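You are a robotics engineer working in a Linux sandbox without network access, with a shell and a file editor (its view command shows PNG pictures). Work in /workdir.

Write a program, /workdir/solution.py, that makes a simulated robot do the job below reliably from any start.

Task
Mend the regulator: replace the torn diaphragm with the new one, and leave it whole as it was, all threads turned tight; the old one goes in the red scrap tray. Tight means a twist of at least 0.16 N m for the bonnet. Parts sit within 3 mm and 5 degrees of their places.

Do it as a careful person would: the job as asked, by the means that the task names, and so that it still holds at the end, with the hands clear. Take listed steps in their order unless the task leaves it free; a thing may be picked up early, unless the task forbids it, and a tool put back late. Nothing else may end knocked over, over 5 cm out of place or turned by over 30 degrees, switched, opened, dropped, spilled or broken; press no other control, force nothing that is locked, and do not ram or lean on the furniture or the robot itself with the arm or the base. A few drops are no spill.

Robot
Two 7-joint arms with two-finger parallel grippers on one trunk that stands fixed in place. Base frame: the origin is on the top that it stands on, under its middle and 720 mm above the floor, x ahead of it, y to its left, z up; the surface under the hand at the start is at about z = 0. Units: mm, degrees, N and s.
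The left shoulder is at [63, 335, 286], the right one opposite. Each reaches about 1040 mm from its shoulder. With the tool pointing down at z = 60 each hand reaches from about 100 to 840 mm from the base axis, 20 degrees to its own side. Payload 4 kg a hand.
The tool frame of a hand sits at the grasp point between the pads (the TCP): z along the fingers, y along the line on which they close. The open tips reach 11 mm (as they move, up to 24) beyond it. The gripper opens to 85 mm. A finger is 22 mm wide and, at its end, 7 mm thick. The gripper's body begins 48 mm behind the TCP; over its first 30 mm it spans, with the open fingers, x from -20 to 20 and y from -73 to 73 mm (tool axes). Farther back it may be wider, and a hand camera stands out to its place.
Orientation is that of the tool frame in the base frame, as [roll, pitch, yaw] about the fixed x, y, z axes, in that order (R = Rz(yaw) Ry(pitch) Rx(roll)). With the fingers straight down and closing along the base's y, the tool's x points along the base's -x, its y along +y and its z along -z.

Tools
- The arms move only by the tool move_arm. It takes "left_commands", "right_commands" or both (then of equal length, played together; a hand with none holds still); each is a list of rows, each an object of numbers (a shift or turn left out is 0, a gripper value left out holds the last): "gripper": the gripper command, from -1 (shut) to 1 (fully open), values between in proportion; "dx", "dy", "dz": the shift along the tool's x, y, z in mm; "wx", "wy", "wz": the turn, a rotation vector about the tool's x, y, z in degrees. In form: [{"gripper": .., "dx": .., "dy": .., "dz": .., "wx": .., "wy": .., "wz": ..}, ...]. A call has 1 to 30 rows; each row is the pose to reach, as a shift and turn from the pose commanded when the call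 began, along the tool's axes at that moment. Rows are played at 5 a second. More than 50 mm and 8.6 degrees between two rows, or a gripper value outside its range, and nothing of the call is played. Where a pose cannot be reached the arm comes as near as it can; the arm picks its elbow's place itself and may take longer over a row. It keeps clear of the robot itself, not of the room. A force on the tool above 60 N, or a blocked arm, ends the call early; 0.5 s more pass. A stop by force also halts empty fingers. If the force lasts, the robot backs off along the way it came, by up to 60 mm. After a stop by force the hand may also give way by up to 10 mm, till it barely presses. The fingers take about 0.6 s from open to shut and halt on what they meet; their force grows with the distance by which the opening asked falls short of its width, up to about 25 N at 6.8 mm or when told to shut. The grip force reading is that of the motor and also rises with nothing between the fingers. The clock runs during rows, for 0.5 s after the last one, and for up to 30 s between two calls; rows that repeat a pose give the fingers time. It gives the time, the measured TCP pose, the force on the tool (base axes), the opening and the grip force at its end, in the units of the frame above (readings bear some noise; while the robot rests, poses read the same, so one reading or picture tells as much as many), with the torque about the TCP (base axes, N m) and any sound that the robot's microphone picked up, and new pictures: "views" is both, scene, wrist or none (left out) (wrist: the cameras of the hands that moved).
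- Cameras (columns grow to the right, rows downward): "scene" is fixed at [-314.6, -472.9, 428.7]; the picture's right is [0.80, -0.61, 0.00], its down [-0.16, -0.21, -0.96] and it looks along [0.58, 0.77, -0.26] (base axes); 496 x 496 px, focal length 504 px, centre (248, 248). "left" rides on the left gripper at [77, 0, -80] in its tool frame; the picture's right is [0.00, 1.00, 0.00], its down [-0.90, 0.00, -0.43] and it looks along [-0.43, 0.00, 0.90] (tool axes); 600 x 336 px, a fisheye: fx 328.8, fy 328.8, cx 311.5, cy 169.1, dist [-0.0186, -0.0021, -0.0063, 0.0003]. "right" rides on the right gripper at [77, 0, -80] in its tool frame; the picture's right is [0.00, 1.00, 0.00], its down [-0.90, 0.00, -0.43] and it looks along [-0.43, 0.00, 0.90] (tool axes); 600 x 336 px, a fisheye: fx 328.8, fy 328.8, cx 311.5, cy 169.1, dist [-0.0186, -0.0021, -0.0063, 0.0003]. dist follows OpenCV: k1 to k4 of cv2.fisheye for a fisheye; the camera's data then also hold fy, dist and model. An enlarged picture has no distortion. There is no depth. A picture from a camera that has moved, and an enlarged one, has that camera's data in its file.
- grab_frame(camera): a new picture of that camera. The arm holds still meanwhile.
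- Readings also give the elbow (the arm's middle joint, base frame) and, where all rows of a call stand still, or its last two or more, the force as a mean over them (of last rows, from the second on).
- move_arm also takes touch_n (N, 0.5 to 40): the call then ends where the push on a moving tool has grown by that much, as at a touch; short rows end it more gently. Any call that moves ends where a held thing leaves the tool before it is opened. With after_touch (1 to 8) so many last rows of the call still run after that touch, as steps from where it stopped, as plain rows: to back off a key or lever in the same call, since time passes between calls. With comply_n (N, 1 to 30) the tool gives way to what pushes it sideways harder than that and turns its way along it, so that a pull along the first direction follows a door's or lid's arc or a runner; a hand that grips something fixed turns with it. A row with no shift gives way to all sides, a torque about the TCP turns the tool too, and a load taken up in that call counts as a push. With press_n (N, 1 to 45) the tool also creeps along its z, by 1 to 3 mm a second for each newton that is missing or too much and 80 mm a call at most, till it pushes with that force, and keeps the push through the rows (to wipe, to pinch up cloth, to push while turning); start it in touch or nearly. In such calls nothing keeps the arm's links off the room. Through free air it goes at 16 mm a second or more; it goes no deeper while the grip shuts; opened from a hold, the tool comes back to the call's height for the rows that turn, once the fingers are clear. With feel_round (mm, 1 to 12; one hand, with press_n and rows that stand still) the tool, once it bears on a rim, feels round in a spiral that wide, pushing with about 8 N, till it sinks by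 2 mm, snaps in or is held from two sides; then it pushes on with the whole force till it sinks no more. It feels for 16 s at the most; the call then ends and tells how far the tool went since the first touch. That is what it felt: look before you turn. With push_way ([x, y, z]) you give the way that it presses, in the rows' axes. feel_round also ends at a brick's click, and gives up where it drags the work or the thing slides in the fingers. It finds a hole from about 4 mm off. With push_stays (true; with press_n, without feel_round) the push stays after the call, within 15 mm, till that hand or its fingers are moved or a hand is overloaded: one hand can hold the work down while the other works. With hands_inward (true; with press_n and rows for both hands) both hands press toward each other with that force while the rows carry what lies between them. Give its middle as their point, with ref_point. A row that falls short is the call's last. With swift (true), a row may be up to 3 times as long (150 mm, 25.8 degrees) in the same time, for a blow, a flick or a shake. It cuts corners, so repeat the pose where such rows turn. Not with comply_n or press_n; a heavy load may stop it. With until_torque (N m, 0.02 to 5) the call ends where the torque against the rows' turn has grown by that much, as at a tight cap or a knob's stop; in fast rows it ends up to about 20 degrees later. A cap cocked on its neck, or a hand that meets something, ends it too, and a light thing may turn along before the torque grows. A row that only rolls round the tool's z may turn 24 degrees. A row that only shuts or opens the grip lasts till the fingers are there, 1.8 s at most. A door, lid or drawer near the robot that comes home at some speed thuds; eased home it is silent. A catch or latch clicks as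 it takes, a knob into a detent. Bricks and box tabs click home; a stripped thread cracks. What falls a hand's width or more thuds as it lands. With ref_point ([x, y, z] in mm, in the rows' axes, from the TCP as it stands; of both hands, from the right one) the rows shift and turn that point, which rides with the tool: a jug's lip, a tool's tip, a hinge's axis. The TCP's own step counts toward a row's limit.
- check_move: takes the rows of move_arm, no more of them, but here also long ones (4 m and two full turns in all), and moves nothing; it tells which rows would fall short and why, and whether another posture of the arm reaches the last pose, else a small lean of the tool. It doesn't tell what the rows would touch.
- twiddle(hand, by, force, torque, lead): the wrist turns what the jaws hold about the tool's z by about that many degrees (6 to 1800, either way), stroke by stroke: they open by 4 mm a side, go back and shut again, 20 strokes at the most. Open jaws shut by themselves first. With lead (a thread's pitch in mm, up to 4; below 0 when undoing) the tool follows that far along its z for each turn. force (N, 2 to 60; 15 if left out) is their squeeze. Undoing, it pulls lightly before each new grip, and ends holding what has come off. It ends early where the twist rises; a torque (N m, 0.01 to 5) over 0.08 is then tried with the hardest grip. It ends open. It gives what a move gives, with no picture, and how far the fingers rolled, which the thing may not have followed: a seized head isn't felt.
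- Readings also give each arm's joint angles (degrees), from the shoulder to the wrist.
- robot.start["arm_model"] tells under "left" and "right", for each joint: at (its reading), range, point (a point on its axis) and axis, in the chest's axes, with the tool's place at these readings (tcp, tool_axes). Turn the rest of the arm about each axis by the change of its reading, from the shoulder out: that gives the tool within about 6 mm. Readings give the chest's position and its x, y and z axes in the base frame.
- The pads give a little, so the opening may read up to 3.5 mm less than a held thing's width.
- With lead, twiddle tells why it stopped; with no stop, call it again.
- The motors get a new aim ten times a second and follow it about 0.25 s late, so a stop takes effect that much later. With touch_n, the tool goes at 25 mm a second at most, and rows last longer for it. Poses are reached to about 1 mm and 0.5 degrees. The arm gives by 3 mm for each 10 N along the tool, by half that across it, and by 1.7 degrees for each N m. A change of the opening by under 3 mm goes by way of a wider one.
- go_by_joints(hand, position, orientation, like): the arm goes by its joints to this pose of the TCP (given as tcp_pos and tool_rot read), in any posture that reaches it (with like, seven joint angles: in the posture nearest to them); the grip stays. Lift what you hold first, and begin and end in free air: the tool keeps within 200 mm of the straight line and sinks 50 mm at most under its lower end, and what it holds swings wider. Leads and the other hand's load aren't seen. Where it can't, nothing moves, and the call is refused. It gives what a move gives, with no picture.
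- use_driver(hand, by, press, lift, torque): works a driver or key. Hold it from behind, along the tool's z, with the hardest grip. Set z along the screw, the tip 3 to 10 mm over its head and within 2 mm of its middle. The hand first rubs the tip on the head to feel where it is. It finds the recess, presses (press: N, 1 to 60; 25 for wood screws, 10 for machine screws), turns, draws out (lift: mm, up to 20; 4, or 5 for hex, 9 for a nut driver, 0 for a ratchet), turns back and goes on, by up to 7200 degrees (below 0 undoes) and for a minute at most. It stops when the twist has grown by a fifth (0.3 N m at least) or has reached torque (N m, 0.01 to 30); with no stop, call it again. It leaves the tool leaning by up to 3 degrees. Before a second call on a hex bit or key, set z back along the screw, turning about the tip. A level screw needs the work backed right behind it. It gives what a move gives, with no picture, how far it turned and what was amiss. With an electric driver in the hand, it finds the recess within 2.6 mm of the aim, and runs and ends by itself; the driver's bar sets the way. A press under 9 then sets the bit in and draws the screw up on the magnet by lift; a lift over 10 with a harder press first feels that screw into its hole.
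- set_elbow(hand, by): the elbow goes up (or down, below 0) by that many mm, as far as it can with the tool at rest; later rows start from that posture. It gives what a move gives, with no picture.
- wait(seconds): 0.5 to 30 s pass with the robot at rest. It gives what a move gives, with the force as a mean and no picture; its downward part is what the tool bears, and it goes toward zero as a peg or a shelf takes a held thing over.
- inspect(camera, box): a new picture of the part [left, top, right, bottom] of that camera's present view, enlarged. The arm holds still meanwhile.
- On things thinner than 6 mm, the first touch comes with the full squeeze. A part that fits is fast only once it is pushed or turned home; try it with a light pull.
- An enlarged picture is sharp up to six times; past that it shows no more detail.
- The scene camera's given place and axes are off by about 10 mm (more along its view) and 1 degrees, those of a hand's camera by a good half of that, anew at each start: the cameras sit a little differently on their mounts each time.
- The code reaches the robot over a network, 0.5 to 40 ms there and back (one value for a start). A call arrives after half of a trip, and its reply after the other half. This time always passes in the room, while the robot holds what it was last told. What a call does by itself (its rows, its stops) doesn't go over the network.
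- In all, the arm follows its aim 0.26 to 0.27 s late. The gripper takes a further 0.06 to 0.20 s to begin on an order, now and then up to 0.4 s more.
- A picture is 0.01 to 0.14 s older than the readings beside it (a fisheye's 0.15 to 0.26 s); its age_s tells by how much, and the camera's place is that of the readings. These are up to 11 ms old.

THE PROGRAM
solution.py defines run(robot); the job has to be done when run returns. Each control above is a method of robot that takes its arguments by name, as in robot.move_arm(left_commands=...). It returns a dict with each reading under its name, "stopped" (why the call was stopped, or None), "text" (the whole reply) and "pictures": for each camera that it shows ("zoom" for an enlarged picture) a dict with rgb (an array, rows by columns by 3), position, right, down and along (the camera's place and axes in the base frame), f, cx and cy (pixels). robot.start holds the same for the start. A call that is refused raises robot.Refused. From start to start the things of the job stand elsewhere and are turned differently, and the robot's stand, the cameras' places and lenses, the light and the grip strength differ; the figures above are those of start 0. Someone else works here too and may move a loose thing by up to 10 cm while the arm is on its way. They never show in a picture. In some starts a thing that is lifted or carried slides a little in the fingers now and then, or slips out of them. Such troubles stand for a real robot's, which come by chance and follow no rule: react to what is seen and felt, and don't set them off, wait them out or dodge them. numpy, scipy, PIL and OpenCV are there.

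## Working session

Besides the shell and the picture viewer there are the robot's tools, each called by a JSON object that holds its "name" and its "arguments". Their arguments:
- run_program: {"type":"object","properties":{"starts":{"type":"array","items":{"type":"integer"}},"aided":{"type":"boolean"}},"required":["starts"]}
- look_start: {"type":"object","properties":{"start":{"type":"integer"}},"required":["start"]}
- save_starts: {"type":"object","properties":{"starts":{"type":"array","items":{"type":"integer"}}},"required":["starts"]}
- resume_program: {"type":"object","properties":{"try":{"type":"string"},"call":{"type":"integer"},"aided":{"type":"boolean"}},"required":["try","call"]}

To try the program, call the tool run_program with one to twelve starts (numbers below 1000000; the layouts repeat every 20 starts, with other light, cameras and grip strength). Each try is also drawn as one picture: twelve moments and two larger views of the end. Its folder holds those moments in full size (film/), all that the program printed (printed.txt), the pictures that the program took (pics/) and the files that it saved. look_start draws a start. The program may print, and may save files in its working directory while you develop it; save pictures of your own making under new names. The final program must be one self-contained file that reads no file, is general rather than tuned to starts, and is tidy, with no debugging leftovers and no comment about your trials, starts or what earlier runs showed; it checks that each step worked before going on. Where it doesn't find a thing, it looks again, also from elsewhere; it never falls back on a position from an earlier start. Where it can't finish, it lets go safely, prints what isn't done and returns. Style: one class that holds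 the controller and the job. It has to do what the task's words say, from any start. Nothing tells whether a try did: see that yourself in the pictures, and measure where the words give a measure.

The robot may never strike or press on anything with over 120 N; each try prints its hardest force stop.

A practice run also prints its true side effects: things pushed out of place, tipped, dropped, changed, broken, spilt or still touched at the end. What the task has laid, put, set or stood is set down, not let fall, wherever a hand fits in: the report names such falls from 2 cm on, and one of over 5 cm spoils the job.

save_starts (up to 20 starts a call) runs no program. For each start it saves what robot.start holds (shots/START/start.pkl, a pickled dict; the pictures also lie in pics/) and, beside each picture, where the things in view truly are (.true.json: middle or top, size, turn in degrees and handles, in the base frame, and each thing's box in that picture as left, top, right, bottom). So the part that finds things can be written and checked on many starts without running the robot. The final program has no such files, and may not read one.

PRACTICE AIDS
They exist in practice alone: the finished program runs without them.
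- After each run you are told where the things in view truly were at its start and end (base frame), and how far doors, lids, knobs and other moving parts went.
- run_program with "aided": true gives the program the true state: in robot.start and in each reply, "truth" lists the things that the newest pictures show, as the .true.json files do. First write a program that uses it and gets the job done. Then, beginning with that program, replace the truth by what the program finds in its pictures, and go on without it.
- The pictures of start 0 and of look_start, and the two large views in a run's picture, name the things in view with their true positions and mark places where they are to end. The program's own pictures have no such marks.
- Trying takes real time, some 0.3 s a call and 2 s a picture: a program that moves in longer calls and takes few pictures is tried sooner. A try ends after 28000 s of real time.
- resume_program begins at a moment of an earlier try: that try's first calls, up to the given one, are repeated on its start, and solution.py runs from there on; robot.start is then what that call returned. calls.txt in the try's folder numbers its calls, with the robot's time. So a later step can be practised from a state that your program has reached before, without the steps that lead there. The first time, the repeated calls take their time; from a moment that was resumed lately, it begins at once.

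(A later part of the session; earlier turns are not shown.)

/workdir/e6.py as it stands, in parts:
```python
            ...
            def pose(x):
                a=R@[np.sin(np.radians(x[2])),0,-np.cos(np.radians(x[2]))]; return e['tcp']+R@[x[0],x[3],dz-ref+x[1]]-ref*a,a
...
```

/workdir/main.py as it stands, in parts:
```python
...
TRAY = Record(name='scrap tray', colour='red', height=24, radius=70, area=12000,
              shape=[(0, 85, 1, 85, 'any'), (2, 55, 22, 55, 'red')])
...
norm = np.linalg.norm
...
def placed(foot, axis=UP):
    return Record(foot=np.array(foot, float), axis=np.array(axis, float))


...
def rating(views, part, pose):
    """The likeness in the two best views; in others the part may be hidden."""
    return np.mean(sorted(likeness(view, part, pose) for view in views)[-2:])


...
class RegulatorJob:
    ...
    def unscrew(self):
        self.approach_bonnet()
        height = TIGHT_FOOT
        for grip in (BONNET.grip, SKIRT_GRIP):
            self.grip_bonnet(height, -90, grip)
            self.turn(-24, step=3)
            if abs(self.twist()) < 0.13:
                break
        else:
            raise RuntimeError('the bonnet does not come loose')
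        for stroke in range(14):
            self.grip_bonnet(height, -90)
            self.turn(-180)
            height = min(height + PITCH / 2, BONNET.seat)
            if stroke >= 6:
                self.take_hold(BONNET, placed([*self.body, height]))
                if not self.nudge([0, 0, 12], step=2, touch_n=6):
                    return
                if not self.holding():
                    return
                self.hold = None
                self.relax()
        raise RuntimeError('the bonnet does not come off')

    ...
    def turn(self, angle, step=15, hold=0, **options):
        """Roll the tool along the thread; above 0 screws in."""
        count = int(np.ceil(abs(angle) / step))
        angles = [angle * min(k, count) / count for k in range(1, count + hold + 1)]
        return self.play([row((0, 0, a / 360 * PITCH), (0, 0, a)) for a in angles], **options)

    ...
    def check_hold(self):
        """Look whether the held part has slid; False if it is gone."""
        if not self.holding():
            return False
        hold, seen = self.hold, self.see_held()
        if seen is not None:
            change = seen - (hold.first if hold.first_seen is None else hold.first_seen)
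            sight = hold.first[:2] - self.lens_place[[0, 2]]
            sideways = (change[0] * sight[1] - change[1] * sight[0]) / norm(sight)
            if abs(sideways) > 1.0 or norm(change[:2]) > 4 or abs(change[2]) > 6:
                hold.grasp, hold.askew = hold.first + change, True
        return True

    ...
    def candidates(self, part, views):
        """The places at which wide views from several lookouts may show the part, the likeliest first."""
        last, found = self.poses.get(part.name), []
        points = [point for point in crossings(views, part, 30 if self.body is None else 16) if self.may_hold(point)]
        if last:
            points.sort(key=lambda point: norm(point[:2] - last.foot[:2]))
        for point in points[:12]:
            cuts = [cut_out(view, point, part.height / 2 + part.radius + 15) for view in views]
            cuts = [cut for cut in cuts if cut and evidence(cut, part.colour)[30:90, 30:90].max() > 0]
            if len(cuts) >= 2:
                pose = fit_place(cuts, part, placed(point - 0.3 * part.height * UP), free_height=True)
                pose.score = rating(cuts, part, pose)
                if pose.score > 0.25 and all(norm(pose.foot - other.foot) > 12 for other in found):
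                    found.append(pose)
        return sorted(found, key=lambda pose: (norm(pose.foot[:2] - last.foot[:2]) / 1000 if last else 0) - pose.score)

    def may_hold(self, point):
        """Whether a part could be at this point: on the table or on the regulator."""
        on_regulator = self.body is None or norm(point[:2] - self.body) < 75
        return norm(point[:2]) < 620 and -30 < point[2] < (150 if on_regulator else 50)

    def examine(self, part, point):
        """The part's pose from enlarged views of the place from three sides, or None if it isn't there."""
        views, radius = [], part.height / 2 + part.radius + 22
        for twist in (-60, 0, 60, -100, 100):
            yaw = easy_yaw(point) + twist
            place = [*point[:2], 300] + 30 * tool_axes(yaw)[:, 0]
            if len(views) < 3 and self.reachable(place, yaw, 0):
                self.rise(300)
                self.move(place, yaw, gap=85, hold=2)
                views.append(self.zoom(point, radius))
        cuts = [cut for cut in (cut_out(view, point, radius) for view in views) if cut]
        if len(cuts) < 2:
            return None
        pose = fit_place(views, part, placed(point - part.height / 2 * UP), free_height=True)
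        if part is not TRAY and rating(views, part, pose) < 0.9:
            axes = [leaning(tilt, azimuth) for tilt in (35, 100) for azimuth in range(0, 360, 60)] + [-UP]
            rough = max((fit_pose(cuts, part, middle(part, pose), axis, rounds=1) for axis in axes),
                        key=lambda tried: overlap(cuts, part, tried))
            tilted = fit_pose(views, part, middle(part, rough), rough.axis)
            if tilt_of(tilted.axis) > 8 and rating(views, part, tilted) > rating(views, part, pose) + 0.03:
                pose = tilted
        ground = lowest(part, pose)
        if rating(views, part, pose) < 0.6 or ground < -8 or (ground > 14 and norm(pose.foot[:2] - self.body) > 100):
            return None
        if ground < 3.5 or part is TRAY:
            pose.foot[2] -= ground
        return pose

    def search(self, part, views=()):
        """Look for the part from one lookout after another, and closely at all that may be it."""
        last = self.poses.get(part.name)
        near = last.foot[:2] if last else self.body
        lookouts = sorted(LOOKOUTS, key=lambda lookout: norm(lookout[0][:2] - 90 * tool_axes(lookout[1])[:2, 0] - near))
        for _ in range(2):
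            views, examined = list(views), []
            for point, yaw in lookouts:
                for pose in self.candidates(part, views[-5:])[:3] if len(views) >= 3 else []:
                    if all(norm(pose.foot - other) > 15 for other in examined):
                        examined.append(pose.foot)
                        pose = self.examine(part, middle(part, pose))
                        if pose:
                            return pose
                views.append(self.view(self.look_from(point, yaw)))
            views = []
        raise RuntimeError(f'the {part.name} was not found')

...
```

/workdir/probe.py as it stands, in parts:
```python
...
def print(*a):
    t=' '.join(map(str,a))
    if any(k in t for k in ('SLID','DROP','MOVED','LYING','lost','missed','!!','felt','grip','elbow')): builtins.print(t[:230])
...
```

View /workdir/runs/013_start1/film.png

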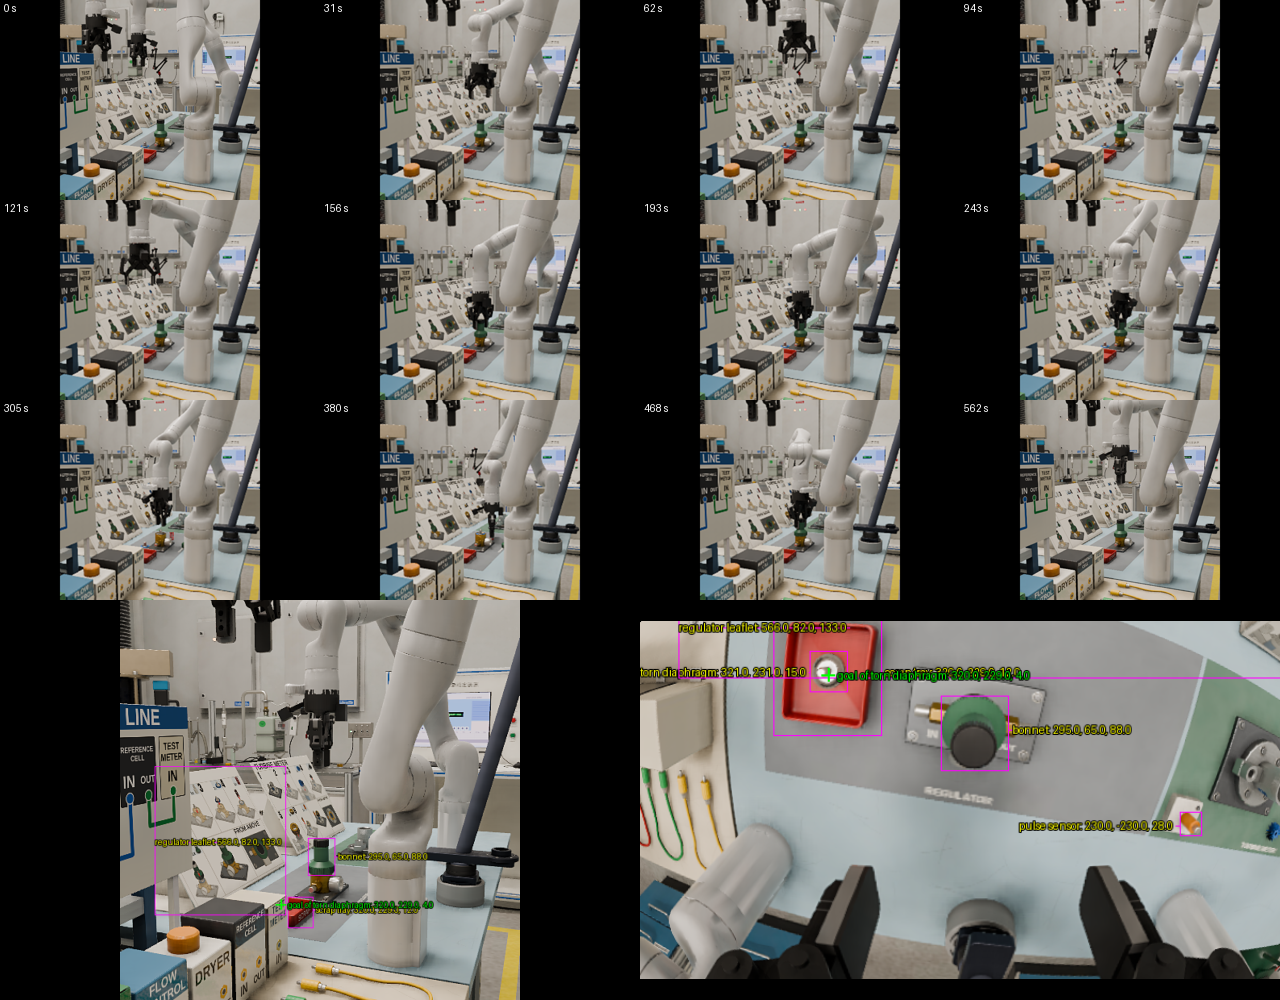

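```bash
cd /workdir && for r in 1 2; do sed -n '/^> tighten/,/^< tighten/p' runs/013_start$r/dbg.txt | grep -E 'until_torque|twist|draw|wait|n2 ' | tail -32 | cut -c1-200; echo; done; sed -n '/^> unscrew/,/^< unscrew/p' runs/013_start1/dbg.txt | head -40 | cut -c1-170
```

```text
  #368 move n12 {'until_torque': 0.15} t520.0 [295.8, 64.5, 106.7] [-179.9, -0.2, -30.4] F[3.5, -4.8, 1.6] T0.02 op32.6 
    #369 move n2  t521.7 [295.8, 64.5, 106.7] [-179.9, -0.1, -30.3] F[0.0, -0.4, 0.2] T-0.02 op52.1 
    #371 move n2  t525.6 [294.2, 64.5, 106.7] [-179.7, 0.0, 149.5] F[-0.9, -0.2, 0.0] T0.01 op52.1 
  #373 move n12 {'until_torque': 0.15} t530.2 [295.6, 64.7, 106.0] [-179.9, -0.1, -17.3] F[0.9, 1.4, 0.7] T-0.22 op33.0 ['stopped in row 12 (right hand): the torque grew by the amount asked; the comma
  > draw_tight 51.40
      #374 move n2  t531.6 [295.6, 64.7, 106.0] [-179.9, -0.1, -16.8] F[0.3, 0.6, 0.3] T0.01 op52.0 
      #376 move n2  t534.2 [293.7, 65.3, 106.4] [-180.0, 0.0, 79.8] F[-0.2, 0.1, -0.4] T0.02 op52.0 
      #377 move n2  t535.2 [293.7, 65.3, 106.4] [-180.0, 0.0, 79.8] F[0.2, -0.2, -0.5] T-0.03 op52.0 
      #378 move n2  t536.1 [293.6, 65.3, 106.4] [-180.0, 0.0, 79.8] F[0.4, -0.7, -0.6] T-0.01 op52.0 
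      #379 move n2  t537.0 [294.1, 64.2, 106.1] [-180.0, 0.0, 79.8] F[-0.1, -0.1, 0.4] T-0.01 op52.0 
      #380 move n2  t538.0 [294.0, 64.3, 106.1] [-180.0, 0.0, 79.8] F[0.6, 0.0, 1.0] T0.03 op52.0 
    #382 move n2  t540.5 [294.8, 64.4, 107.4] [179.9, -0.1, 78.2] F[1.5, -0.4, 2.2] T0.22 op32.8 
    > twist 
      #383 wait n0 {'seconds': 0.5} t541.5 [294.8, 64.4, 107.4] [179.9, -0.1, 78.2] F[3.0, -0.6, 2.3] T0.23 op32.8 
      #384 wait n0 {'seconds': 0.5} t542.5 [294.8, 64.4, 107.4] [180.0, -0.1, 78.2] F[3.0, 0.3, 2.7] T0.24 op32.8 
      #385 wait n0 {'seconds': 0.5} t543.5 [294.8, 64.4, 107.4] [180.0, -0.1, 78.2] F[3.7, -0.4, 2.4] T0.21 op32.8 
    < twist 0.22 cpu 0.0
    #386 move n2  t544.4 [294.8, 64.4, 107.4] [180.0, -0.1, 76.0] F[3.2, -1.1, 1.8] T0.25 op32.8 
    > twist 
      #387 wait n0 {'seconds': 0.5} t545.4 [294.8, 64.4, 107.4] [180.0, -0.1, 76.0] F[2.8, 0.2, 0.8] T0.27 op32.8 
      #388 wait n0 {'seconds': 0.5} t546.4 [294.8, 64.4, 107.4] [180.0, -0.1, 76.0] F[2.0, -0.5, 2.6] T0.23 op32.8 
      #389 wait n0 {'seconds': 0.5} t547.4 [294.8, 64.4, 107.4] [180.0, -0.1, 76.0] F[2.9, 0.2, 0.2] T0.24 op32.8 
    < twist 0.25 cpu 0.0
    #390 move n2  t548.4 [294.8, 64.5, 107.4] [180.0, -0.1, 74.1] F[3.5, 0.1, 1.9] T0.3 op32.8 
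    > twist 
      #391 wait n0 {'seconds': 0.5} t549.4 [294.8, 64.5, 107.4] [180.0, -0.1, 74.1] F[3.7, 0.1, 1.6] T0.31 op32.8 
      #392 wait n0 {'seconds': 0.5} t550.4 [294.8, 64.5, 107.4] [180.0, -0.1, 74.0] F[2.6, -1.7, 2.4] T0.35 op32.8 
      #393 wait n0 {'seconds': 0.5} t551.4 [294.8, 64.5, 107.4] [180.0, -0.1, 74.0] F[4.3, -0.2, 2.3] T0.29 op32.8 
    < twist 0.31 cpu 0.0
  < draw_tight True cpu 0.1
  #394 move n2  t552.5 [293.7, 64.1, 106.3] [180.0, -0.1, 73.5] F[0.0, 0.2, -0.1] T-0.01 op51.9 
    #395 move n2  t553.5 [293.5, 62.1, 167.4] [179.9, -0.2, 73.5] F[0.1, -1.1, -0.6] T0.01 op51.9 

    #339 move n2  t461.9 [214.6, 55.3, 106.8] [-179.9, 0.1, 158.4] F[-0.7, 0.4, 0.4] T-0.03 op52.8 
  #341 move n12 {'until_torque': 0.15} t466.6 [215.6, 54.8, 106.5] [-179.9, 0.1, -10.6] F[0.0, -0.5, 0.1] T-0.23 op32.6 ['stopped in row 12 (right hand): the torque grew by the amount asked; the comma
  > draw_tight 51.39
      #342 move n2  t467.9 [215.6, 54.9, 106.4] [-179.9, 0.1, -10.1] F[0.6, 0.4, -0.1] T-0.04 op52.7 
      #344 move n2  t470.6 [214.9, 55.5, 105.7] [179.8, -0.2, 88.8] F[-0.4, -0.5, 0.1] T0.03 op52.7 
    #346 move n2  t473.1 [214.8, 55.5, 105.8] [179.8, -0.2, 87.1] F[3.3, 1.6, 0.2] T0.24 op33.0 
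    > twist 
      #347 wait n0 {'seconds': 0.5} t474.1 [214.8, 55.5, 105.8] [179.8, -0.2, 87.1] F[3.2, 2.2, -0.3] T0.23 op33.0 
      #348 wait n0 {'seconds': 0.5} t475.2 [214.8, 55.5, 105.8] [179.8, -0.2, 87.1] F[3.3, 2.0, 0.0] T0.25 op33.0 
      #349 wait n0 {'seconds': 0.5} t476.2 [214.8, 55.5, 105.8] [179.8, -0.2, 87.1] F[3.2, 1.6, -0.6] T0.2 op33.0 
    < twist 0.23 cpu 0.0
    #350 move n2  t477.1 [214.8, 55.5, 105.8] [179.8, -0.2, 85.1] F[2.9, 2.0, 0.2] T0.22 op33.0 
    > twist 
      #351 wait n0 {'seconds': 0.5} t478.1 [214.8, 55.5, 105.8] [179.8, -0.2, 85.1] F[2.7, 1.1, 0.9] T0.27 op33.0 
      #352 wait n0 {'seconds': 0.5} t479.2 [214.8, 55.5, 105.8] [179.8, -0.2, 85.1] F[3.7, 2.2, -0.1] T0.28 op33.0 
      #353 wait n0 {'seconds': 0.5} t480.2 [214.8, 55.5, 105.8] [179.8, -0.2, 85.1] F[2.2, 1.7, 0.9] T0.22 op33.0 
    < twist 0.25 cpu 0.0
    #354 move n2  t481.1 [214.8, 55.5, 105.8] [179.8, -0.2, 83.2] F[3.3, 3.0, 0.8] T0.26 op33.0 
    > twist 
      #355 wait n0 {'seconds': 0.5} t482.1 [214.8, 55.5, 105.8] [179.8, -0.2, 83.2] F[2.1, 2.5, -0.2] T0.25 op33.0 
      #356 wait n0 {'seconds': 0.5} t483.2 [214.8, 55.5, 105.8] [179.8, -0.2, 83.1] F[2.1, 2.4, 0.0] T0.3 op33.0 
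      #357 wait n0 {'seconds': 0.5} t484.2 [214.8, 55.5, 105.8] [179.8, -0.2, 83.1] F[2.2, 1.8, 0.3] T0.26 op33.0 
    < twist 0.27 cpu 0.0
    #358 move n2  t485.1 [214.8, 55.5, 105.8] [179.8, -0.2, 81.3] F[2.8, 2.9, 0.4] T0.29 op33.0 
    > twist 
      #359 wait n0 {'seconds': 0.5} t486.1 [214.8, 55.5, 105.8] [179.8, -0.2, 81.3] F[2.9, 2.5, -0.1] T0.29 op33.0 
      #360 wait n0 {'seconds': 0.5} t487.1 [214.8, 55.5, 105.8] [179.8, -0.2, 81.3] F[2.5, 1.0, 0.2] T0.31 op33.0 
      #361 wait n0 {'seconds': 0.5} t488.2 [214.8, 55.5, 105.8] [179.8, -0.2, 81.3] F[2.5, 2.4, -0.3] T0.28 op33.0 
    < twist 0.29 cpu 0.0
  < draw_tight True cpu 0.1
  #362 move n2  t489.5 [214.3, 55.0, 105.8] [179.8, -0.2, 80.8] F[0.1, 0.5, -0.8] T0.01 op52.0 
    #363 move n2  t490.5 [214.9, 54.5, 167.2] [-179.8, 0.0, 80.8] F[-0.3, 1.3, 0.4] T0.02 op52.0 

> unscrew 
  > plan_grasp bonnet
  < plan_grasp <grasp [294.1  64.7 106. ] twist 0 tilt 0 True> cpu 0.0
  > approach <grasp [294.1  64.7 106. ] twist 0 tilt 0 True>
    #88 move n8  t143.4 [293.7, 65.4, 301.0] [180.0, -0.3, 60.2] F[-0.7, 0.3, 0.4] T-0.03 op51.9 
    #89 move n6  t145.2 [296.2, 62.9, 167.1] [180.0, 0.2, 60.1] F[0.1, 0.0, 0.8] T0.01 op51.9 
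  < approach True cpu 0.0
  > grip_bonnet 51 -90 55
    #90 move n2  t146.1 [296.3, 62.9, 167.3] [180.0, 0.2, 60.1] F[-0.2, -0.8, 0.4] T0.0 op51.9 
    #91 move n4  t147.7 [293.8, 63.5, 166.8] [179.9, 0.2, -30.6] F[-0.1, -0.2, 0.1] T0.01 op52.6 
    #92 move n13 {'touch_n': 6} t150.9 [294.1, 63.2, 103.2] [179.8, 0.2, -30.4] F[-0.9, -0.7, -0.1] T-0.02 op52.6 
    #93 move n2  t151.8 [293.4, 64.7, 106.9] [-179.8, -0.1, -29.8] F[0.2, 0.3, 0.0] T-0.01 op52.6 
    #94 move n2  t152.8 [294.5, 65.1, 106.6] [-179.8, -0.1, -29.9] F[0.9, -0.2, -0.3] T-0.01 op52.6 
    #95 move n2  t153.7 [294.8, 64.1, 106.8] [-179.8, -0.1, -29.9] F[-0.3, -0.8, 0.0] T-0.02 op52.2 
    #96 move n2  t154.6 [293.8, 64.1, 105.5] [-179.8, -0.1, -29.8] F[-0.3, -0.6, 0.2] T-0.02 op52.2 
    #97 move n2  t155.6 [295.1, 64.4, 105.7] [-179.8, -0.1, -29.9] F[0.2, 0.2, -0.6] T-0.05 op52.2 
    #98 move n2  t156.5 [294.0, 64.1, 106.6] [-179.8, -0.1, -29.8] F[0.5, -0.3, -0.7] T-0.02 op52.5 
    #99 move n2  t157.4 [294.4, 64.9, 106.5] [-179.8, -0.1, -29.9] F[-0.1, -1.0, -1.2] T0.01 op52.5 
    #100 move n3  t159.0 [294.6, 65.4, 106.8] [-180.0, -0.2, -29.9] F[0.4, -0.2, -0.7] T-0.04 op32.5 
  < grip_bonnet None cpu 0.0
  #101 move n8  t161.1 [294.5, 65.2, 106.9] [-180.0, -0.2, -6.2] F[-0.2, 0.6, 3.3] T-0.08 op32.5 
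  > twist 
    #102 wait n0 {'seconds': 0.5} t162.1 [294.5, 65.2, 106.8] [-180.0, -0.2, -6.2] F[0.0, 0.0, 2.5] T-0.07 op32.5 
    #103 wait n0 {'seconds': 0.5} t163.1 [294.5, 65.2, 106.8] [-180.0, -0.2, -6.2] F[0.2, -0.3, 2.9] T-0.08 op32.5 
    #104 wait n0 {'seconds': 0.5} t164.1 [294.5, 65.2, 106.8] [-180.0, -0.2, -6.2] F[0.8, -0.3, 3.6] T-0.11 op32.5 
  < twist -0.09 cpu 0.0
  > grip_bonnet 51 -90
    #105 move n2  t165.7 [294.5, 64.9, 105.7] [180.0, -0.2, -5.7] F[0.3, 0.1, -0.1] T-0.03 op52.3 
    #106 move n2  t166.6 [295.1, 65.1, 106.5] [-179.9, -0.1, -30.1] F[-0.3, 0.4, 0.0] T0.04 op52.3 
    #107 move n2  t167.6 [294.1, 64.2, 106.4] [-179.9, -0.1, -30.0] F[0.2, -0.9, -0.2] T-0.02 op52.3 
    #108 move n2  t168.5 [294.1, 64.6, 105.4] [-179.9, -0.1, -30.0] F[0.0, -0.3, -0.1] T0.03 op52.3 
    #109 move n3  t169.8 [294.4, 65.2, 105.6] [-179.9, -0.1, -29.9] F[1.0, 3.6, -0.1] T0.02 op32.7 
  < grip_bonnet None cpu 0.0
  #110 move n12  t172.9 [295.4, 64.6, 106.5] [179.9, 0.2, 150.2] F[5.4, 1.3, -0.7] T-0.03 op32.7 
  > grip_bonnet 51.77 -90
    #111 move n2  t174.7 [295.5, 64.6, 106.5] [179.9, 0.2, 150.0] F[0.7, -1.1, -0.8] T0.01 op52.0 
    #112 move n8  t177.6 [293.7, 64.7, 106.6] [180.0, 0.0, -30.5] F[-0.5, 0.1, 0.2] T-0.02 op52.0 
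    #113 move n2  t178.5 [294.0, 64.5, 106.4] [179.9, 0.0, -29.9] F[0.4, 0.0, 0.2] T0.01 op52.0 
    #114 move n3  t180.1 [294.3, 65.2, 106.6] [-179.9, 0.0, -29.8] F[0.2, 0.8, 0.1] T0.01 op32.8 
  < grip_bonnet None cpu 0.0
```

```bash
cd /workdir && sed -n '/> install/,/< install/p' runs/013_start2/dbg.txt | grep -E '#|install' | grep -v inspect | cut -c1-170 | head -70; ls runs/013_start2; grep -c . runs/013_start2/calls.txt; tail -3 runs/013_start2/calls.txt | cut -c1-200
```

```text
  > install 
      #210 move n4 {'touch_n': 12} t289.7 [208.6, 168.7, 52.7] [-179.9, 0.0, 44.1] F[-0.5, 0.2, 0.8] T-0.02 op12.1 
      #211 move n7  t291.6 [209.2, 169.6, 128.6] [-179.9, 0.0, 44.0] F[0.5, 0.5, -1.0] T0.0 op12.1 
      #213 move n10  t295.4 [212.9, 54.4, 126.6] [179.8, 0.1, 68.7] F[-0.5, 0.4, 0.2] T-0.02 op12.1 
      #215 move n2  t297.3 [215.5, 56.4, 127.2] [179.9, 0.1, 68.7] F[-0.5, 0.0, -0.5] T-0.04 op12.1 
      #216 move n7 {'touch_n': 4} t299.2 [214.9, 57.7, 102.4] [179.8, 0.1, 68.7] F[0.4, 0.7, -0.4] T0.01 op12.1 
    #218 move n2  t301.5 [214.8, 56.6, 99.8] [179.8, 0.1, 68.7] F[0.1, 0.5, 0.2] T0.0 op12.1 
    #219 move n2  t302.4 [215.3, 55.3, 98.9] [179.8, 0.1, 68.7] F[-1.0, 0.0, -0.2] T0.0 op12.1 
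    #220 move n2  t303.4 [214.8, 56.5, 98.8] [179.8, 0.1, 68.7] F[0.0, 0.0, -0.2] T-0.02 op12.1 
    #221 move n2  t304.3 [214.8, 56.4, 98.9] [179.8, 0.1, 68.7] F[0.5, 1.0, -0.7] T-0.02 op12.1 
    #222 move n8 {'touch_n': 5} t306.6 [215.3, 55.4, 90.6] [179.8, 0.1, 68.7] F[1.4, -0.1, 0.4] T0.02 op12.1 ['TOUCH']
      #223 move n2  t307.9 [215.2, 55.3, 90.5] [179.8, 0.1, 68.7] F[-1.0, 0.1, 0.6] T0.01 op31.5 
      #224 move n1  t308.7 [215.5, 54.4, 123.3] [-179.8, -0.3, 68.7] F[0.5, 0.5, 0.2] T-0.02 op31.5 
      #225 move n3  t309.8 [215.3, 54.5, 122.0] [179.8, 0.1, 68.7] F[-0.7, 0.6, 0.1] T-0.01 op31.5 
  < install True cpu 4.0
  > install 
      #244 move n5 {'touch_n': 12} t329.6 [129.5, 155.2, 59.5] [-180.0, 0.1, 82.1] F[-0.5, -1.0, -0.7] T0.01 op20.0 
      #245 move n8  t331.8 [129.8, 155.8, 146.2] [180.0, 0.1, 82.2] F[0.1, 0.6, -0.2] T-0.01 op20.0 
      #247 move n11  t335.1 [214.2, 53.5, 144.0] [180.0, -0.3, 69.0] F[0.1, 0.2, -0.4] T0.0 op20.0 
      #249 move n2  t336.6 [215.4, 55.5, 145.3] [179.9, 0.5, 68.5] F[0.4, -0.7, 0.7] T0.01 op20.0 
      #250 move n6 {'touch_n': 4} t338.3 [215.2, 55.8, 128.9] [179.9, 0.4, 68.5] F[-0.3, -0.1, -0.5] T0.01 op20.0 
    #252 move n2  t339.8 [214.5, 55.4, 124.4] [179.9, 0.5, 68.5] F[0.6, -0.2, -0.1] T0.01 op20.0 
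    #253 move n17 {'touch_n': 5} t344.0 [214.9, 56.0, 103.0] [179.9, 0.5, 68.5] F[-0.1, -1.2, 0.1] T-0.02 op20.0 ['TOUCH']
      #254 move n2  t345.3 [214.9, 56.0, 103.0] [179.9, 0.5, 68.5] F[0.7, -0.3, 0.3] T0.0 op39.2 
      #255 move n2  t346.2 [214.4, 53.9, 143.1] [180.0, -0.3, 68.5] F[0.8, -0.7, -1.0] T0.05 op39.2 
      #256 move n3  t347.4 [214.4, 53.8, 143.2] [180.0, -0.2, 68.5] F[0.2, -0.3, 0.5] T-0.03 op39.2 
  < install True cpu 1.9
  > install 
      #274 move n4 {'touch_n': 12} t366.2 [287.2, 154.3, 75.9] [-180.0, 0.2, 64.9] F[0.0, -0.2, -0.7] T-0.04 op32.4 
      #275 move n9  t368.5 [288.5, 154.1, 181.8] [-180.0, -0.1, 64.9] F[-1.2, 0.6, -1.6] T-0.01 op32.4 
      #277 move n10  t372.0 [214.7, 53.9, 183.9] [-179.9, -0.2, 69.0] F[0.2, -0.3, -0.9] T-0.03 op32.4 
      #279 move n2  t373.9 [214.2, 55.0, 183.4] [-179.9, -0.2, 69.0] F[-0.2, 0.0, -1.0] T-0.01 op32.4 
      #280 move n14 {'touch_n': 4} t377.2 [213.8, 55.3, 125.4] [-179.9, -0.1, 68.5] F[-0.3, -0.1, -1.1] T0.03 op32.4 
    #282 move n2  t379.0 [215.5, 54.9, 122.5] [-179.9, -0.2, 68.5] F[-0.3, -0.1, -1.8] T-0.02 op32.4 
    #283 move n2  t380.0 [214.4, 54.4, 121.9] [-179.9, -0.2, 68.5] F[-0.1, -0.2, -0.7] T-0.02 op32.4 
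    #284 move n10 {'touch_n': 5} t382.6 [214.8, 54.4, 110.8] [-180.0, 0.0, 68.5] F[-0.2, -0.4, -0.1] T-0.05 op32.4 ['TOUCH']
      #285 move n2  t384.0 [214.8, 54.4, 110.8] [-180.0, 0.0, 68.5] F[0.2, -0.5, 0.0] T-0.04 op51.5 
      #286 move n2  t384.9 [212.8, 54.1, 171.2] [-180.0, -0.1, 68.5] F[-0.4, -0.1, 0.1] T0.03 op51.5 
      #287 move n3  t386.1 [212.7, 54.4, 171.0] [-180.0, 0.0, 68.5] F[0.4, 0.7, 0.0] T-0.02 op51.5 
  < install True cpu 3.3
calls.txt
dbg.txt
film
film.png
pics
printed.txt
solution.py
369
367 495.2 s inspect
368 497.4 s move_arm
369 498.9 s move_arm
```

```bash
cd /workdir && python3 - <<'EOF'
s=open('main.py').read()
s=s.replace("""                if pose.score > 0.25 and all(norm(pose.foot - other.foot) > 12 for other in found):
""","""                if pose.score > 0.25 and self.may_hold(pose.foot) and all(norm(pose.foot - p.foot) > 12 for p in found):
""")
s=s.replace("if part is not TRAY and rating(views, part, pose) < 0.9:","if rating(views, part, pose) < 0.9:")
s=s.replace("if ground < 3.5 or part is TRAY:","if ground < 3.5:")
s=s.replace("""                    if all(norm(pose.foot - other) > 15 for other in examined):
""","""                    if part is TRAY:
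                        if pose.score > 0.7:
                            return placed([*pose.foot[:2], 0])
                    elif all(norm(pose.foot - other) > 15 for other in examined):
""")
s=s.replace("self.turn(-24, step=3)","self.turn(-30, step=3)")
s=s.replace("if abs(sideways) > 1.0 or","if abs(sideways) > 1.3 or")
open('main.py','w').write(s)
EOF
cat > show.py <<'EOF'
import sys,re
skip=re.compile(r'^ *(#|> (see_held|check_hold|twist|measure|take_hold|plan_grasp|grip_bonnet|candidates|examine|approach|lift|let_go|free_spot|check_tray|seated|carry)|< (grip_bonnet|see_held|let_go|approach True|lift True|carry True|seated True))')
def quiet(l):
    m=re.search(r'err \[([^\]]*)\]',l)
    if m and re.search(r'< (check_hold True|measure \d|take_hold)',l):
        e=[abs(float(x)) for x in m.group(1).split()]
        return max(e)<1.6 and 'askew True' not in l
    return False
for r in sys.argv[1:]:
    print('=====',r)
    for l in open(f'runs/{r}/dbg.txt'):
        l=l.rstrip()
        if l.strip().startswith('#') and (("['" in l and 'TOUCH' not in l and 'torque grew' not in l) or 'press_n' in l or 'check ' in l): print(l[:260]); continue
        if not skip.match(l) and not quiet(l): print(re.sub(r' cpu \S+| age 0| az -?\d+','',l)[:200])
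EOF
cat main.py dbg.py > solution.py
```

```text
(no output)
```

{"name": "run_program", "arguments": {"starts": [7,11,13,15,17,22], "aided": true}}

```text
start 7: the program ran to its end; ended at 513 s after 379 calls; force stops 0; side effects: none; picture: runs/014_start7/film.png
truly, at the start (base frame, mm): diaphragm middle [233.0, -138.0, 11.0], turned -175.0 degrees; bonnet middle [295.0, 65.0, 88.0], turned -90.0 degrees; red scrap tray top [320.0, 230.0, 4.0], turned -90.0 degrees; regulator leaflet middle [611.0, 29.0, 133.0], turned -93.0 degrees; scrap tray middle [320.0, 230.0, 12.0], turned -90.0 degrees; pulse sensor middle [230.0, -230.0, 28.0], turned -90.0 degrees; dust cap middle [595.0, 600.0, 355.0], turned 0.0 degrees
truly, at the end (base frame, mm): diaphragm middle [295.0, 65.0, 69.0], turned -165.0 degrees; bonnet middle [295.0, 65.0, 88.0], turned 37.0 degrees; torn diaphragm middle [321.0, 232.0, 15.0], turned -84.0 degrees; red scrap tray top [320.0, 230.0, 4.0], turned -90.0 degrees; scrap tray middle [320.0, 230.0, 12.0], turned -90.0 degrees; regulator leaflet middle [611.0, 29.0, 133.0], turned -93.0 degrees; dust cap middle [595.0, 600.0, 355.0], turned 0.0 degrees; pulse sensor middle [230.0, -230.0, 28.0], turned -90.0 degrees
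The bonnet was tightened with 0.28 N m.
The regulator is mended.
calls 379 pics 53 clock 512.5

start 11: the program ran to its end; ended at 461 s after 332 calls; force stops 0; side effects: none; picture: runs/014_start11/film.png
truly, at the start (base frame, mm): diaphragm middle [149.0, -49.0, 11.0], turned -156.0 degrees; bonnet middle [295.0, 115.0, 88.0], turned -90.0 degrees; red scrap tray top [320.0, 280.0, 4.0], turned -90.0 degrees; dust cap middle [595.0, 650.0, 355.0], turned 0.0 degrees; pulse sensor middle [230.0, -180.0, 28.0], turned -90.0 degrees; regulator leaflet middle [581.0, 161.0, 133.0], turned -95.0 degrees; scrap tray middle [320.0, 280.0, 12.0], turned -90.0 degrees; gas meter middle [660.0, 635.0, 220.0], turned 0.0 degrees; dust cap middle [725.0, 650.0, 355.0], turned 0.0 degrees
truly, at the end (base frame, mm): diaphragm middle [295.0, 114.0, 69.0], turned -107.0 degrees; bonnet middle [295.0, 115.0, 88.0], turned 36.0 degrees; torn diaphragm middle [321.0, 283.0, 15.0], turned -86.0 degrees; red scrap tray top [320.0, 280.0, 4.0], turned -90.0 degrees; scrap tray middle [320.0, 280.0, 12.0], turned -90.0 degrees; regulator leaflet middle [581.0, 161.0, 133.0], turned -95.0 degrees; dust cap middle [595.0, 650.0, 355.0], turned 0.0 degrees; pulse sensor middle [230.0, -180.0, 28.0], turned -90.0 degrees
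The bonnet was tightened with 0.29 N m.
The regulator is mended.
calls 332 pics 53 clock 461.0

start 13: the program ran to its end; ended at 498 s after 367 calls; force stops 0; side effects: none; picture: runs/014_start13/film.png
truly, at the start (base frame, mm): diaphragm middle [395.0, -246.0, 11.0], turned 105.0 degrees; bonnet middle [295.0, 65.0, 88.0], turned -90.0 degrees; red scrap tray top [320.0, 230.0, 4.0], turned -90.0 degrees; dust cap middle [595.0, 600.0, 355.0], turned 0.0 degrees; regulator leaflet middle [560.0, 133.0, 133.0], turned -79.0 degrees; gas meter middle [660.0, 585.0, 220.0], turned 0.0 degrees; scrap tray middle [320.0, 230.0, 12.0], turned -90.0 degrees; dust cap middle [725.0, 600.0, 355.0], turned 0.0 degrees; pulse sensor middle [230.0, -230.0, 28.0], turned -90.0 degrees
truly, at the end (base frame, mm): diaphragm middle [295.0, 64.0, 69.0], turned 149.0 degrees; bonnet middle [295.0, 65.0, 88.0], turned 43.0 degrees; torn diaphragm middle [322.0, 232.0, 15.0], turned -85.0 degrees; red scrap tray top [320.0, 230.0, 4.0], turned -90.0 degrees; scrap tray middle [320.0, 230.0, 12.0], turned -90.0 degrees; regulator leaflet middle [560.0, 133.0, 133.0], turned -79.0 degrees; dust cap middle [595.0, 600.0, 355.0], turned 0.0 degrees; pulse sensor middle [230.0, -230.0, 28.0], turned -90.0 degrees
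The bonnet was tightened with 0.29 N m.
The regulator is mended.
calls 367 pics 56 clock 497.8

start 15: the program ran to its end; ended at 472 s after 341 calls; force stops 0; side effects: none; picture: runs/014_start15/film.png
truly, at the start (base frame, mm): diaphragm middle [98.0, -25.0, 11.0], turned -173.0 degrees; bonnet middle [295.0, 65.0, 88.0], turned -90.0 degrees; red scrap tray top [320.0, 230.0, 4.0], turned -90.0 degrees; dust cap middle [595.0, 600.0, 355.0], turned 0.0 degrees; regulator leaflet middle [599.0, 45.0, 133.0], turned -90.0 degrees; gas meter middle [660.0, 585.0, 220.0], turned 0.0 degrees; scrap tray middle [320.0, 230.0, 12.0], turned -90.0 degrees; dust cap middle [725.0, 600.0, 355.0], turned 0.0 degrees; pulse sensor middle [230.0, -230.0, 28.0], turned -90.0 degrees; yellow hose plug middle [144.0, 432.0, 8.0], turned -90.0 degrees
truly, at the end (base frame, mm): diaphragm middle [295.0, 64.0, 69.0], turned -107.0 degrees; bonnet middle [295.0, 65.0, 88.0], turned 33.0 degrees; torn diaphragm middle [320.0, 231.0, 15.0], turned -84.0 degrees; red scrap tray top [320.0, 230.0, 4.0], turned -90.0 degrees; scrap tray middle [320.0, 230.0, 12.0], turned -90.0 degrees; regulator leaflet middle [599.0, 45.0, 133.0], turned -90.0 degrees; pulse sensor middle [230.0, -230.0, 28.0], turned -90.0 degrees; dust cap middle [595.0, 600.0, 355.0], turned 0.0 degrees
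The bonnet was tightened with 0.29 N m.
The regulator is mended.
calls 341 pics 53 clock 471.7

start 17: the program ran to its end; ended at 336 s after 209 calls; force stops 0; side effects: none; picture: runs/014_start17/film.png
truly, at the start (base frame, mm): diaphragm middle [182.0, -43.0, 11.0], turned -74.0 degrees; bonnet middle [295.0, 65.0, 88.0], turned -90.0 degrees; red scrap tray top [320.0, 230.0, 4.0], turned -90.0 degrees; regulator leaflet middle [569.0, 10.0, 133.0], turned -94.0 degrees; scrap tray middle [320.0, 230.0, 12.0], turned -90.0 degrees; pulse sensor middle [230.0, -230.0, 28.0], turned -90.0 degrees; dust cap middle [595.0, 600.0, 355.0], turned 0.0 degrees
truly, at the end (base frame, mm): diaphragm middle [182.0, -43.0, 11.0], turned -74.0 degrees; bonnet middle [380.0, -21.0, 37.0], turned 127.0 degrees; torn diaphragm middle [295.0, 65.0, 69.0], turned -90.0 degrees; red scrap tray top [320.0, 230.0, 4.0], turned -90.0 degrees; pulse sensor middle [230.0, -230.0, 28.0], turned -90.0 degrees; dust cap middle [595.0, 600.0, 355.0], turned 0.0 degrees; regulator leaflet middle [569.0, 10.0, 133.0], turned -94.0 degrees
Stopped: the spring was not found. Not done: take the spring out; put the torn diaphragm in the scrap tray; fit the new diaphragm, the spring and the bonnet; tighten the bonnet.
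calls 209 pics 44 clock 335.9

start 22: the program ran to its end; ended at 494 s after 357 calls; force stops 0; side effects: none; picture: runs/014_start22/film.png
truly, at the start (base frame, mm): diaphragm middle [208.0, 169.0, 11.0], turned 81.0 degrees; bonnet middle [215.0, 55.0, 88.0], turned -180.0 degrees; red scrap tray top [380.0, 30.0, 4.0], turned -180.0 degrees; regulator leaflet middle [155.0, -163.0, 133.0], turned -180.0 degrees; scrap tray middle [380.0, 30.0, 12.0], turned -180.0 degrees; yellow hose middle [610.0, 307.0, 4.0]; yellow hose plug middle [582.0, 207.0, 8.0], turned -180.0 degrees
truly, at the end (base frame, mm): diaphragm middle [215.0, 55.0, 69.0], turned 76.0 degrees; bonnet middle [215.0, 55.0, 88.0], turned -53.0 degrees; torn diaphragm middle [380.0, 31.0, 15.0], turned 161.0 degrees; red scrap tray top [380.0, 30.0, 4.0], turned -180.0 degrees; regulator leaflet middle [155.0, -163.0, 133.0], turned -180.0 degrees; scrap tray middle [380.0, 30.0, 12.0], turned -180.0 degrees; pulse sensor middle [-80.0, 120.0, 28.0], turned -180.0 degrees
The bonnet was tightened with 0.27 N m.
The regulator is mended.
calls 357 pics 63 clock 494.4
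```

```bash
cd /workdir && python3 show.py 014_start17 && python3 show.py 014_start22 014_start7 014_start11 014_start13 014_start15 | grep -E '=====|askew True|None pose|False pose|search|examine|#|measure None|< (pick|install|set_down) False'
```

```text
===== 014_start17
> survey
  #2 move n0  t3.5 [368.7, -74.0, 369.0] [-180.0, 0.0, 180.0] F[-0.7, 0.4, 0.6] T0.01 op85.2 ['left hand out of reach, approached as far as the arm can: row 8 (row 8: joint 6, 7 at its end (1 is at the shoulder); short by 25.0 mm and 0.0 degrees)']
  < candidates [<[295.   67.6  63.5] tilt 0 s0.62> <[560.7  30.9  39.9] tilt 0 s0.34>]
  > calibrate [295.   67.6]
  < calibrate True mount [ 5.7 -4.6  4.8 -0.3 -0.1  0.1] body [295.8  64.9] grey [139. 142. 144.] TRUE [295.0, 65.0, 88.0]
  > search scrap tray [<rec> <rec> <rec> <rec>]
    < candidates [<[321.1 228.8   3.1] tilt 0 s0.97>]
  < search <[321.1 228.8   0. ] tilt 0> pose <[321.1 228.8   0. ] tilt 0>
  > search new diaphragm [<rec> <rec> <rec> <rec>]
    < candidates [<[182.4 -43.3  -1.6] tilt 0 s0.82>]
    < examine <[182.7 -43.2   0. ] tilt 0> pose <[182.7 -43.2   0. ] tilt 0> TRUE mid [182.0, -43.0, 11.0] tilt 0 err [ 0.7 -0.2  0. ]
  < search <[182.7 -43.2   0. ] tilt 0> pose <[182.7 -43.2   0. ] tilt 0> TRUE mid [182.0, -43.0, 11.0] tilt 0 err [ 0.7 -0.2  0. ]
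< survey None
> unscrew
  < plan_grasp <grasp [295.8  64.9 106. ] twist 0 tilt 0 True>
  < twist -0.16
  < twist -0.02
< unscrew None
> clear bonnet
  < free_spot [[380. -20.] -135.18]
  > set_down [380. -20.] 0 -135.18
        #115 move n5  t176.3 [295.8, 64.3, 183.5] [-179.8, 0.0, 149.7] F[-0.3, 0.5, -0.8] T0.01 op0.1 ['stopped in row 5 (right hand): the held thing left the tool; the commanded pose is now the measured one']
        < check_hold False
      < lift False
    < carry False
  < set_down False
  > search bonnet
    < candidates [<[299.5  69.2  58.6] tilt 0 s0.66>]
    < examine <[297.1  66.6  57.6] tilt 22> pose <[297.1  66.6  57.6] tilt 22> TRUE mid [304.0, 78.0, 92.0] tilt 22 err [ 1.  -0.3  0. ]
  < search <[297.1  66.6  57.6] tilt 22> pose <[297.1  66.6  57.6] tilt 22> TRUE mid [304.0, 78.0, 92.0] tilt 22 err [ 1.  -0.3  0. ]
  > pick bonnet
    < plan_grasp <grasp [308.8  83.1 108.7] twist -5 tilt -22 True>
    < plan_grasp <grasp [308.2  82.6 108.6] twist -5 tilt -23 True>
    < take_hold None pose <[296.2  66.1  57.8] tilt 23> TRUE mid [304.0, 78.0, 92.0] tilt 22 err [ 0.4 -0.3  0. ] grasp [ 0.4 54.4  0.2] askew True
  < pick True
  < free_spot [[380. -20.] -135.18]
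  > set_down [380. -20.] 0 -135.18
        < check_hold True pose <[296.7  65.9 139.1] tilt 22> TRUE mid [305.0, 78.0, 173.0] tilt 22 err [-0.1 -0.6  0.3] grasp [ 0.4 54.4  0.2] askew True
      < check_hold True pose <[380.8 -19.4 128. ] tilt 0> TRUE mid [380.0, -20.0, 165.0] tilt 1 err [ 0.8  0.6 -0. ] grasp [ 1.7 54.9 -0.2] askew True
      < check_hold True pose <[379.2 -19.2  17.6] tilt 0> TRUE mid [378.0, -20.0, 55.0] tilt 1 err [ 1.2  0.8 -0.4] grasp [ 1.7 54.9 -0.2] askew True
  < set_down True
< clear None
> clear spring
  > pick spring
    < plan_grasp <grasp [295.8  64.9 103. ] twist 0 tilt 0 True>
    < measure None pose <[295.8  64.9  63. ] tilt 0>
  < pick False
  > search spring
    < candidates []
    < candidates []
    < candidates []
    < candidates []
    < candidates []
    < candidates []
    < candidates []
    < candidates []
    < candidates []
    < candidates []
> withdraw
< withdraw None
===== 014_start22
  #2 move n0  t3.2 [370.5, -64.8, 409.4] [-180.0, 0.0, -180.0] F[-0.1, -0.2, 0.6] T0.0 op85.3 ['left hand out of reach, approached as far as the arm can: row 7 (row 7: joint 6, 7 at its end (1 is at the shoulder); short by 31.0 mm and 0.0 degrees)']
  > search scrap tray [<rec> <rec> <rec> <rec>]
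  < search <[379.9  29.6   0. ] tilt 0> pose <[379.9  29.6   0. ] tilt 0>
  > search new diaphragm [<rec> <rec> <rec> <rec>]
    < examine <[207.8 169.1   0. ] tilt 0> pose <[207.8 169.1   0. ] tilt 0> TRUE mid [208.0, 169.0, 11.0] tilt 0 err [-0.2  0.1  0. ]
  < search <[207.8 169.1   0. ] tilt 0> pose <[207.8 169.1   0. ] tilt 0> TRUE mid [208.0, 169.0, 11.0] tilt 0 err [-0.2  0.1  0. ]
        < check_hold True pose <[214.3  51.8 104.3] tilt 9> TRUE mid [215.0, 55.0, 124.0] tilt 0 err [ 0.4 -0.4  0. ] grasp [-3.9 39.9  8.6] askew True
      < check_hold True pose <[129.6 150.5 105. ] tilt 1> TRUE mid [130.0, 151.0, 125.0] tilt 8 err [-0.4 -0.2 -0.1] grasp [-3.8 39.9  9.4] askew True
      < check_hold True pose <[130.5 149.3  17.8] tilt 2> TRUE mid [130.0, 150.0, 39.0] tilt 9 err [ 0.4 -1.5 -1.2] grasp [-4.3 40.9  7.2] askew True
      < check_hold True pose <[215.3  53.1  90.6] tilt 4> TRUE mid [216.0, 54.0, 106.0] tilt 1 err [-1.  -1.6 -4.4] grasp [-1.7 36.9 -3.3] askew True
      < check_hold True pose <[215.2  56.4  69.7] tilt 0> TRUE mid [216.0, 58.0, 85.0] tilt 3 err [-0.8 -1.6 -4.3] grasp [-1.7 36.9 -3.3] askew True
  < install False
      #191 check 'right hand would fall short: row 3 (row 3: the arm would meet the other arm; short by 132.0 mm and 0.0 degrees; another posture of the arm reaches the last pose)'
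          < check_hold True pose <[215.1  55.3  94.5] tilt 0> TRUE mid [216.0, 58.0, 109.0] tilt 3 err [-0.9 -2.7 -3.5] grasp [-1.7 36.9 -3.3] askew True
        < check_hold True pose <[245.3 240.8  94.8] tilt 0> TRUE mid [246.0, 243.0, 110.0] tilt 3 err [-0.7 -2.2 -4.2] grasp [-1.7 36.9 -3.3] askew True
        < check_hold True pose <[244.5 239.7  17.7] tilt 0> TRUE mid [245.0, 242.0, 33.0] tilt 3 err [-0.4 -2.3 -4.3] grasp [-1.7 36.9 -3.3] askew True
===== 014_start7
  #2 move n0  t5.4 [453.2, -76.3, 318.1] [179.9, 0.0, 180.0] F[0.1, -0.2, 0.2] T-0.01 op85.1 ['left hand out of reach, approached as far as the arm can: row 9 (row 9: joint 6, 7 at its end (1 is at the shoulder); short by 30.0 mm and 0.0 degrees)']
  > search scrap tray [<rec> <rec> <rec> <rec>]
  < search <[321.6 230.1   0. ] tilt 0> pose <[321.6 230.1   0. ] tilt 0>
  > search new diaphragm [<rec> <rec> <rec> <rec>]
    < examine <[ 232.6 -136.6    0. ] tilt 0> pose <[ 232.6 -136.6    0. ] tilt 0> TRUE mid [233.0, -138.0, 11.0] tilt 0 err [-0.4  1.4  0. ]
  < search <[ 232.6 -136.6    0. ] tilt 0> pose <[ 232.6 -136.6    0. ] tilt 0> TRUE mid [233.0, -138.0, 11.0] tilt 0 err [-0.4  1.4  0. ]
===== 014_start11
  #2 move n0  t3.2 [374.2, -37.2, 322.5] [180.0, 0.0, 180.0] F[0.2, 0.2, -0.4] T-0.02 op85.2 ['left hand out of reach, approached as far as the arm can: row 6 (row 6: joint 6, 7 at its end (1 is at the shoulder); short by 27.0 mm and 0.0 degrees)']
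  > search scrap tray [<rec> <rec> <rec> <rec>]
  < search <[320.8 279.    0. ] tilt 0> pose <[320.8 279.    0. ] tilt 0>
  > search new diaphragm [<rec> <rec> <rec> <rec>]
    < examine <[149.3 -50.2   0. ] tilt 0> pose <[149.3 -50.2   0. ] tilt 0> TRUE mid [149.0, -49.0, 11.0] tilt 0 err [ 0.3 -1.2  0. ]
  < search <[149.3 -50.2   0. ] tilt 0> pose <[149.3 -50.2   0. ] tilt 0> TRUE mid [149.0, -49.0, 11.0] tilt 0 err [ 0.3 -1.2  0. ]
    < take_hold None pose <[295.2 113.3  58. ] tilt 0> TRUE mid [296.0, 115.0, 70.0] tilt 0 err [-0.8 -1.7 -1. ] grasp [-0.3 32.9 -0.1] askew False
===== 014_start13
  #2 move n0  t3.7 [362.4, -100.5, 393.1] [-180.0, 0.0, -180.0] F[-0.9, -0.8, 0.1] T-0.02 op85.4 ['left hand out of reach, approached as far as the arm can: row 9 (row 9: joint 6, 7 at its end (1 is at the shoulder); short by 32.0 mm and 0.0 degrees)']
  > search scrap tray [<rec> <rec> <rec> <rec>]
  < search <[320.7 228.4   0. ] tilt 0> pose <[320.7 228.4   0. ] tilt 0>
  > search new diaphragm [<rec> <rec> <rec> <rec>]
    < examine <[ 395.9 -246.6    0. ] tilt 0> pose <[ 395.9 -246.6    0. ] tilt 0> TRUE mid [395.0, -246.0, 11.0] tilt 0 err [ 0.9 -0.6  0. ]
  < search <[ 395.9 -246.6    0. ] tilt 0> pose <[ 395.9 -246.6    0. ] tilt 0> TRUE mid [395.0, -246.0, 11.0] tilt 0 err [ 0.9 -0.6  0. ]
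  < pick False
===== 014_start15
  > search scrap tray [<rec> <rec> <rec> <rec>]
  < search <[320.7 229.8   0. ] tilt 0> pose <[320.7 229.8   0. ] tilt 0>
  > search new diaphragm [<rec> <rec> <rec> <rec>]
    < examine <[ 97.8 -24.4   0. ] tilt 0> pose <[ 97.8 -24.4   0. ] tilt 0> TRUE mid [98.0, -25.0, 11.0] tilt 0 err [-0.2  0.6  0. ]
  < search <[ 97.8 -24.4   0. ] tilt 0> pose <[ 97.8 -24.4   0. ] tilt 0> TRUE mid [98.0, -25.0, 11.0] tilt 0 err [-0.2  0.6  0. ]
```

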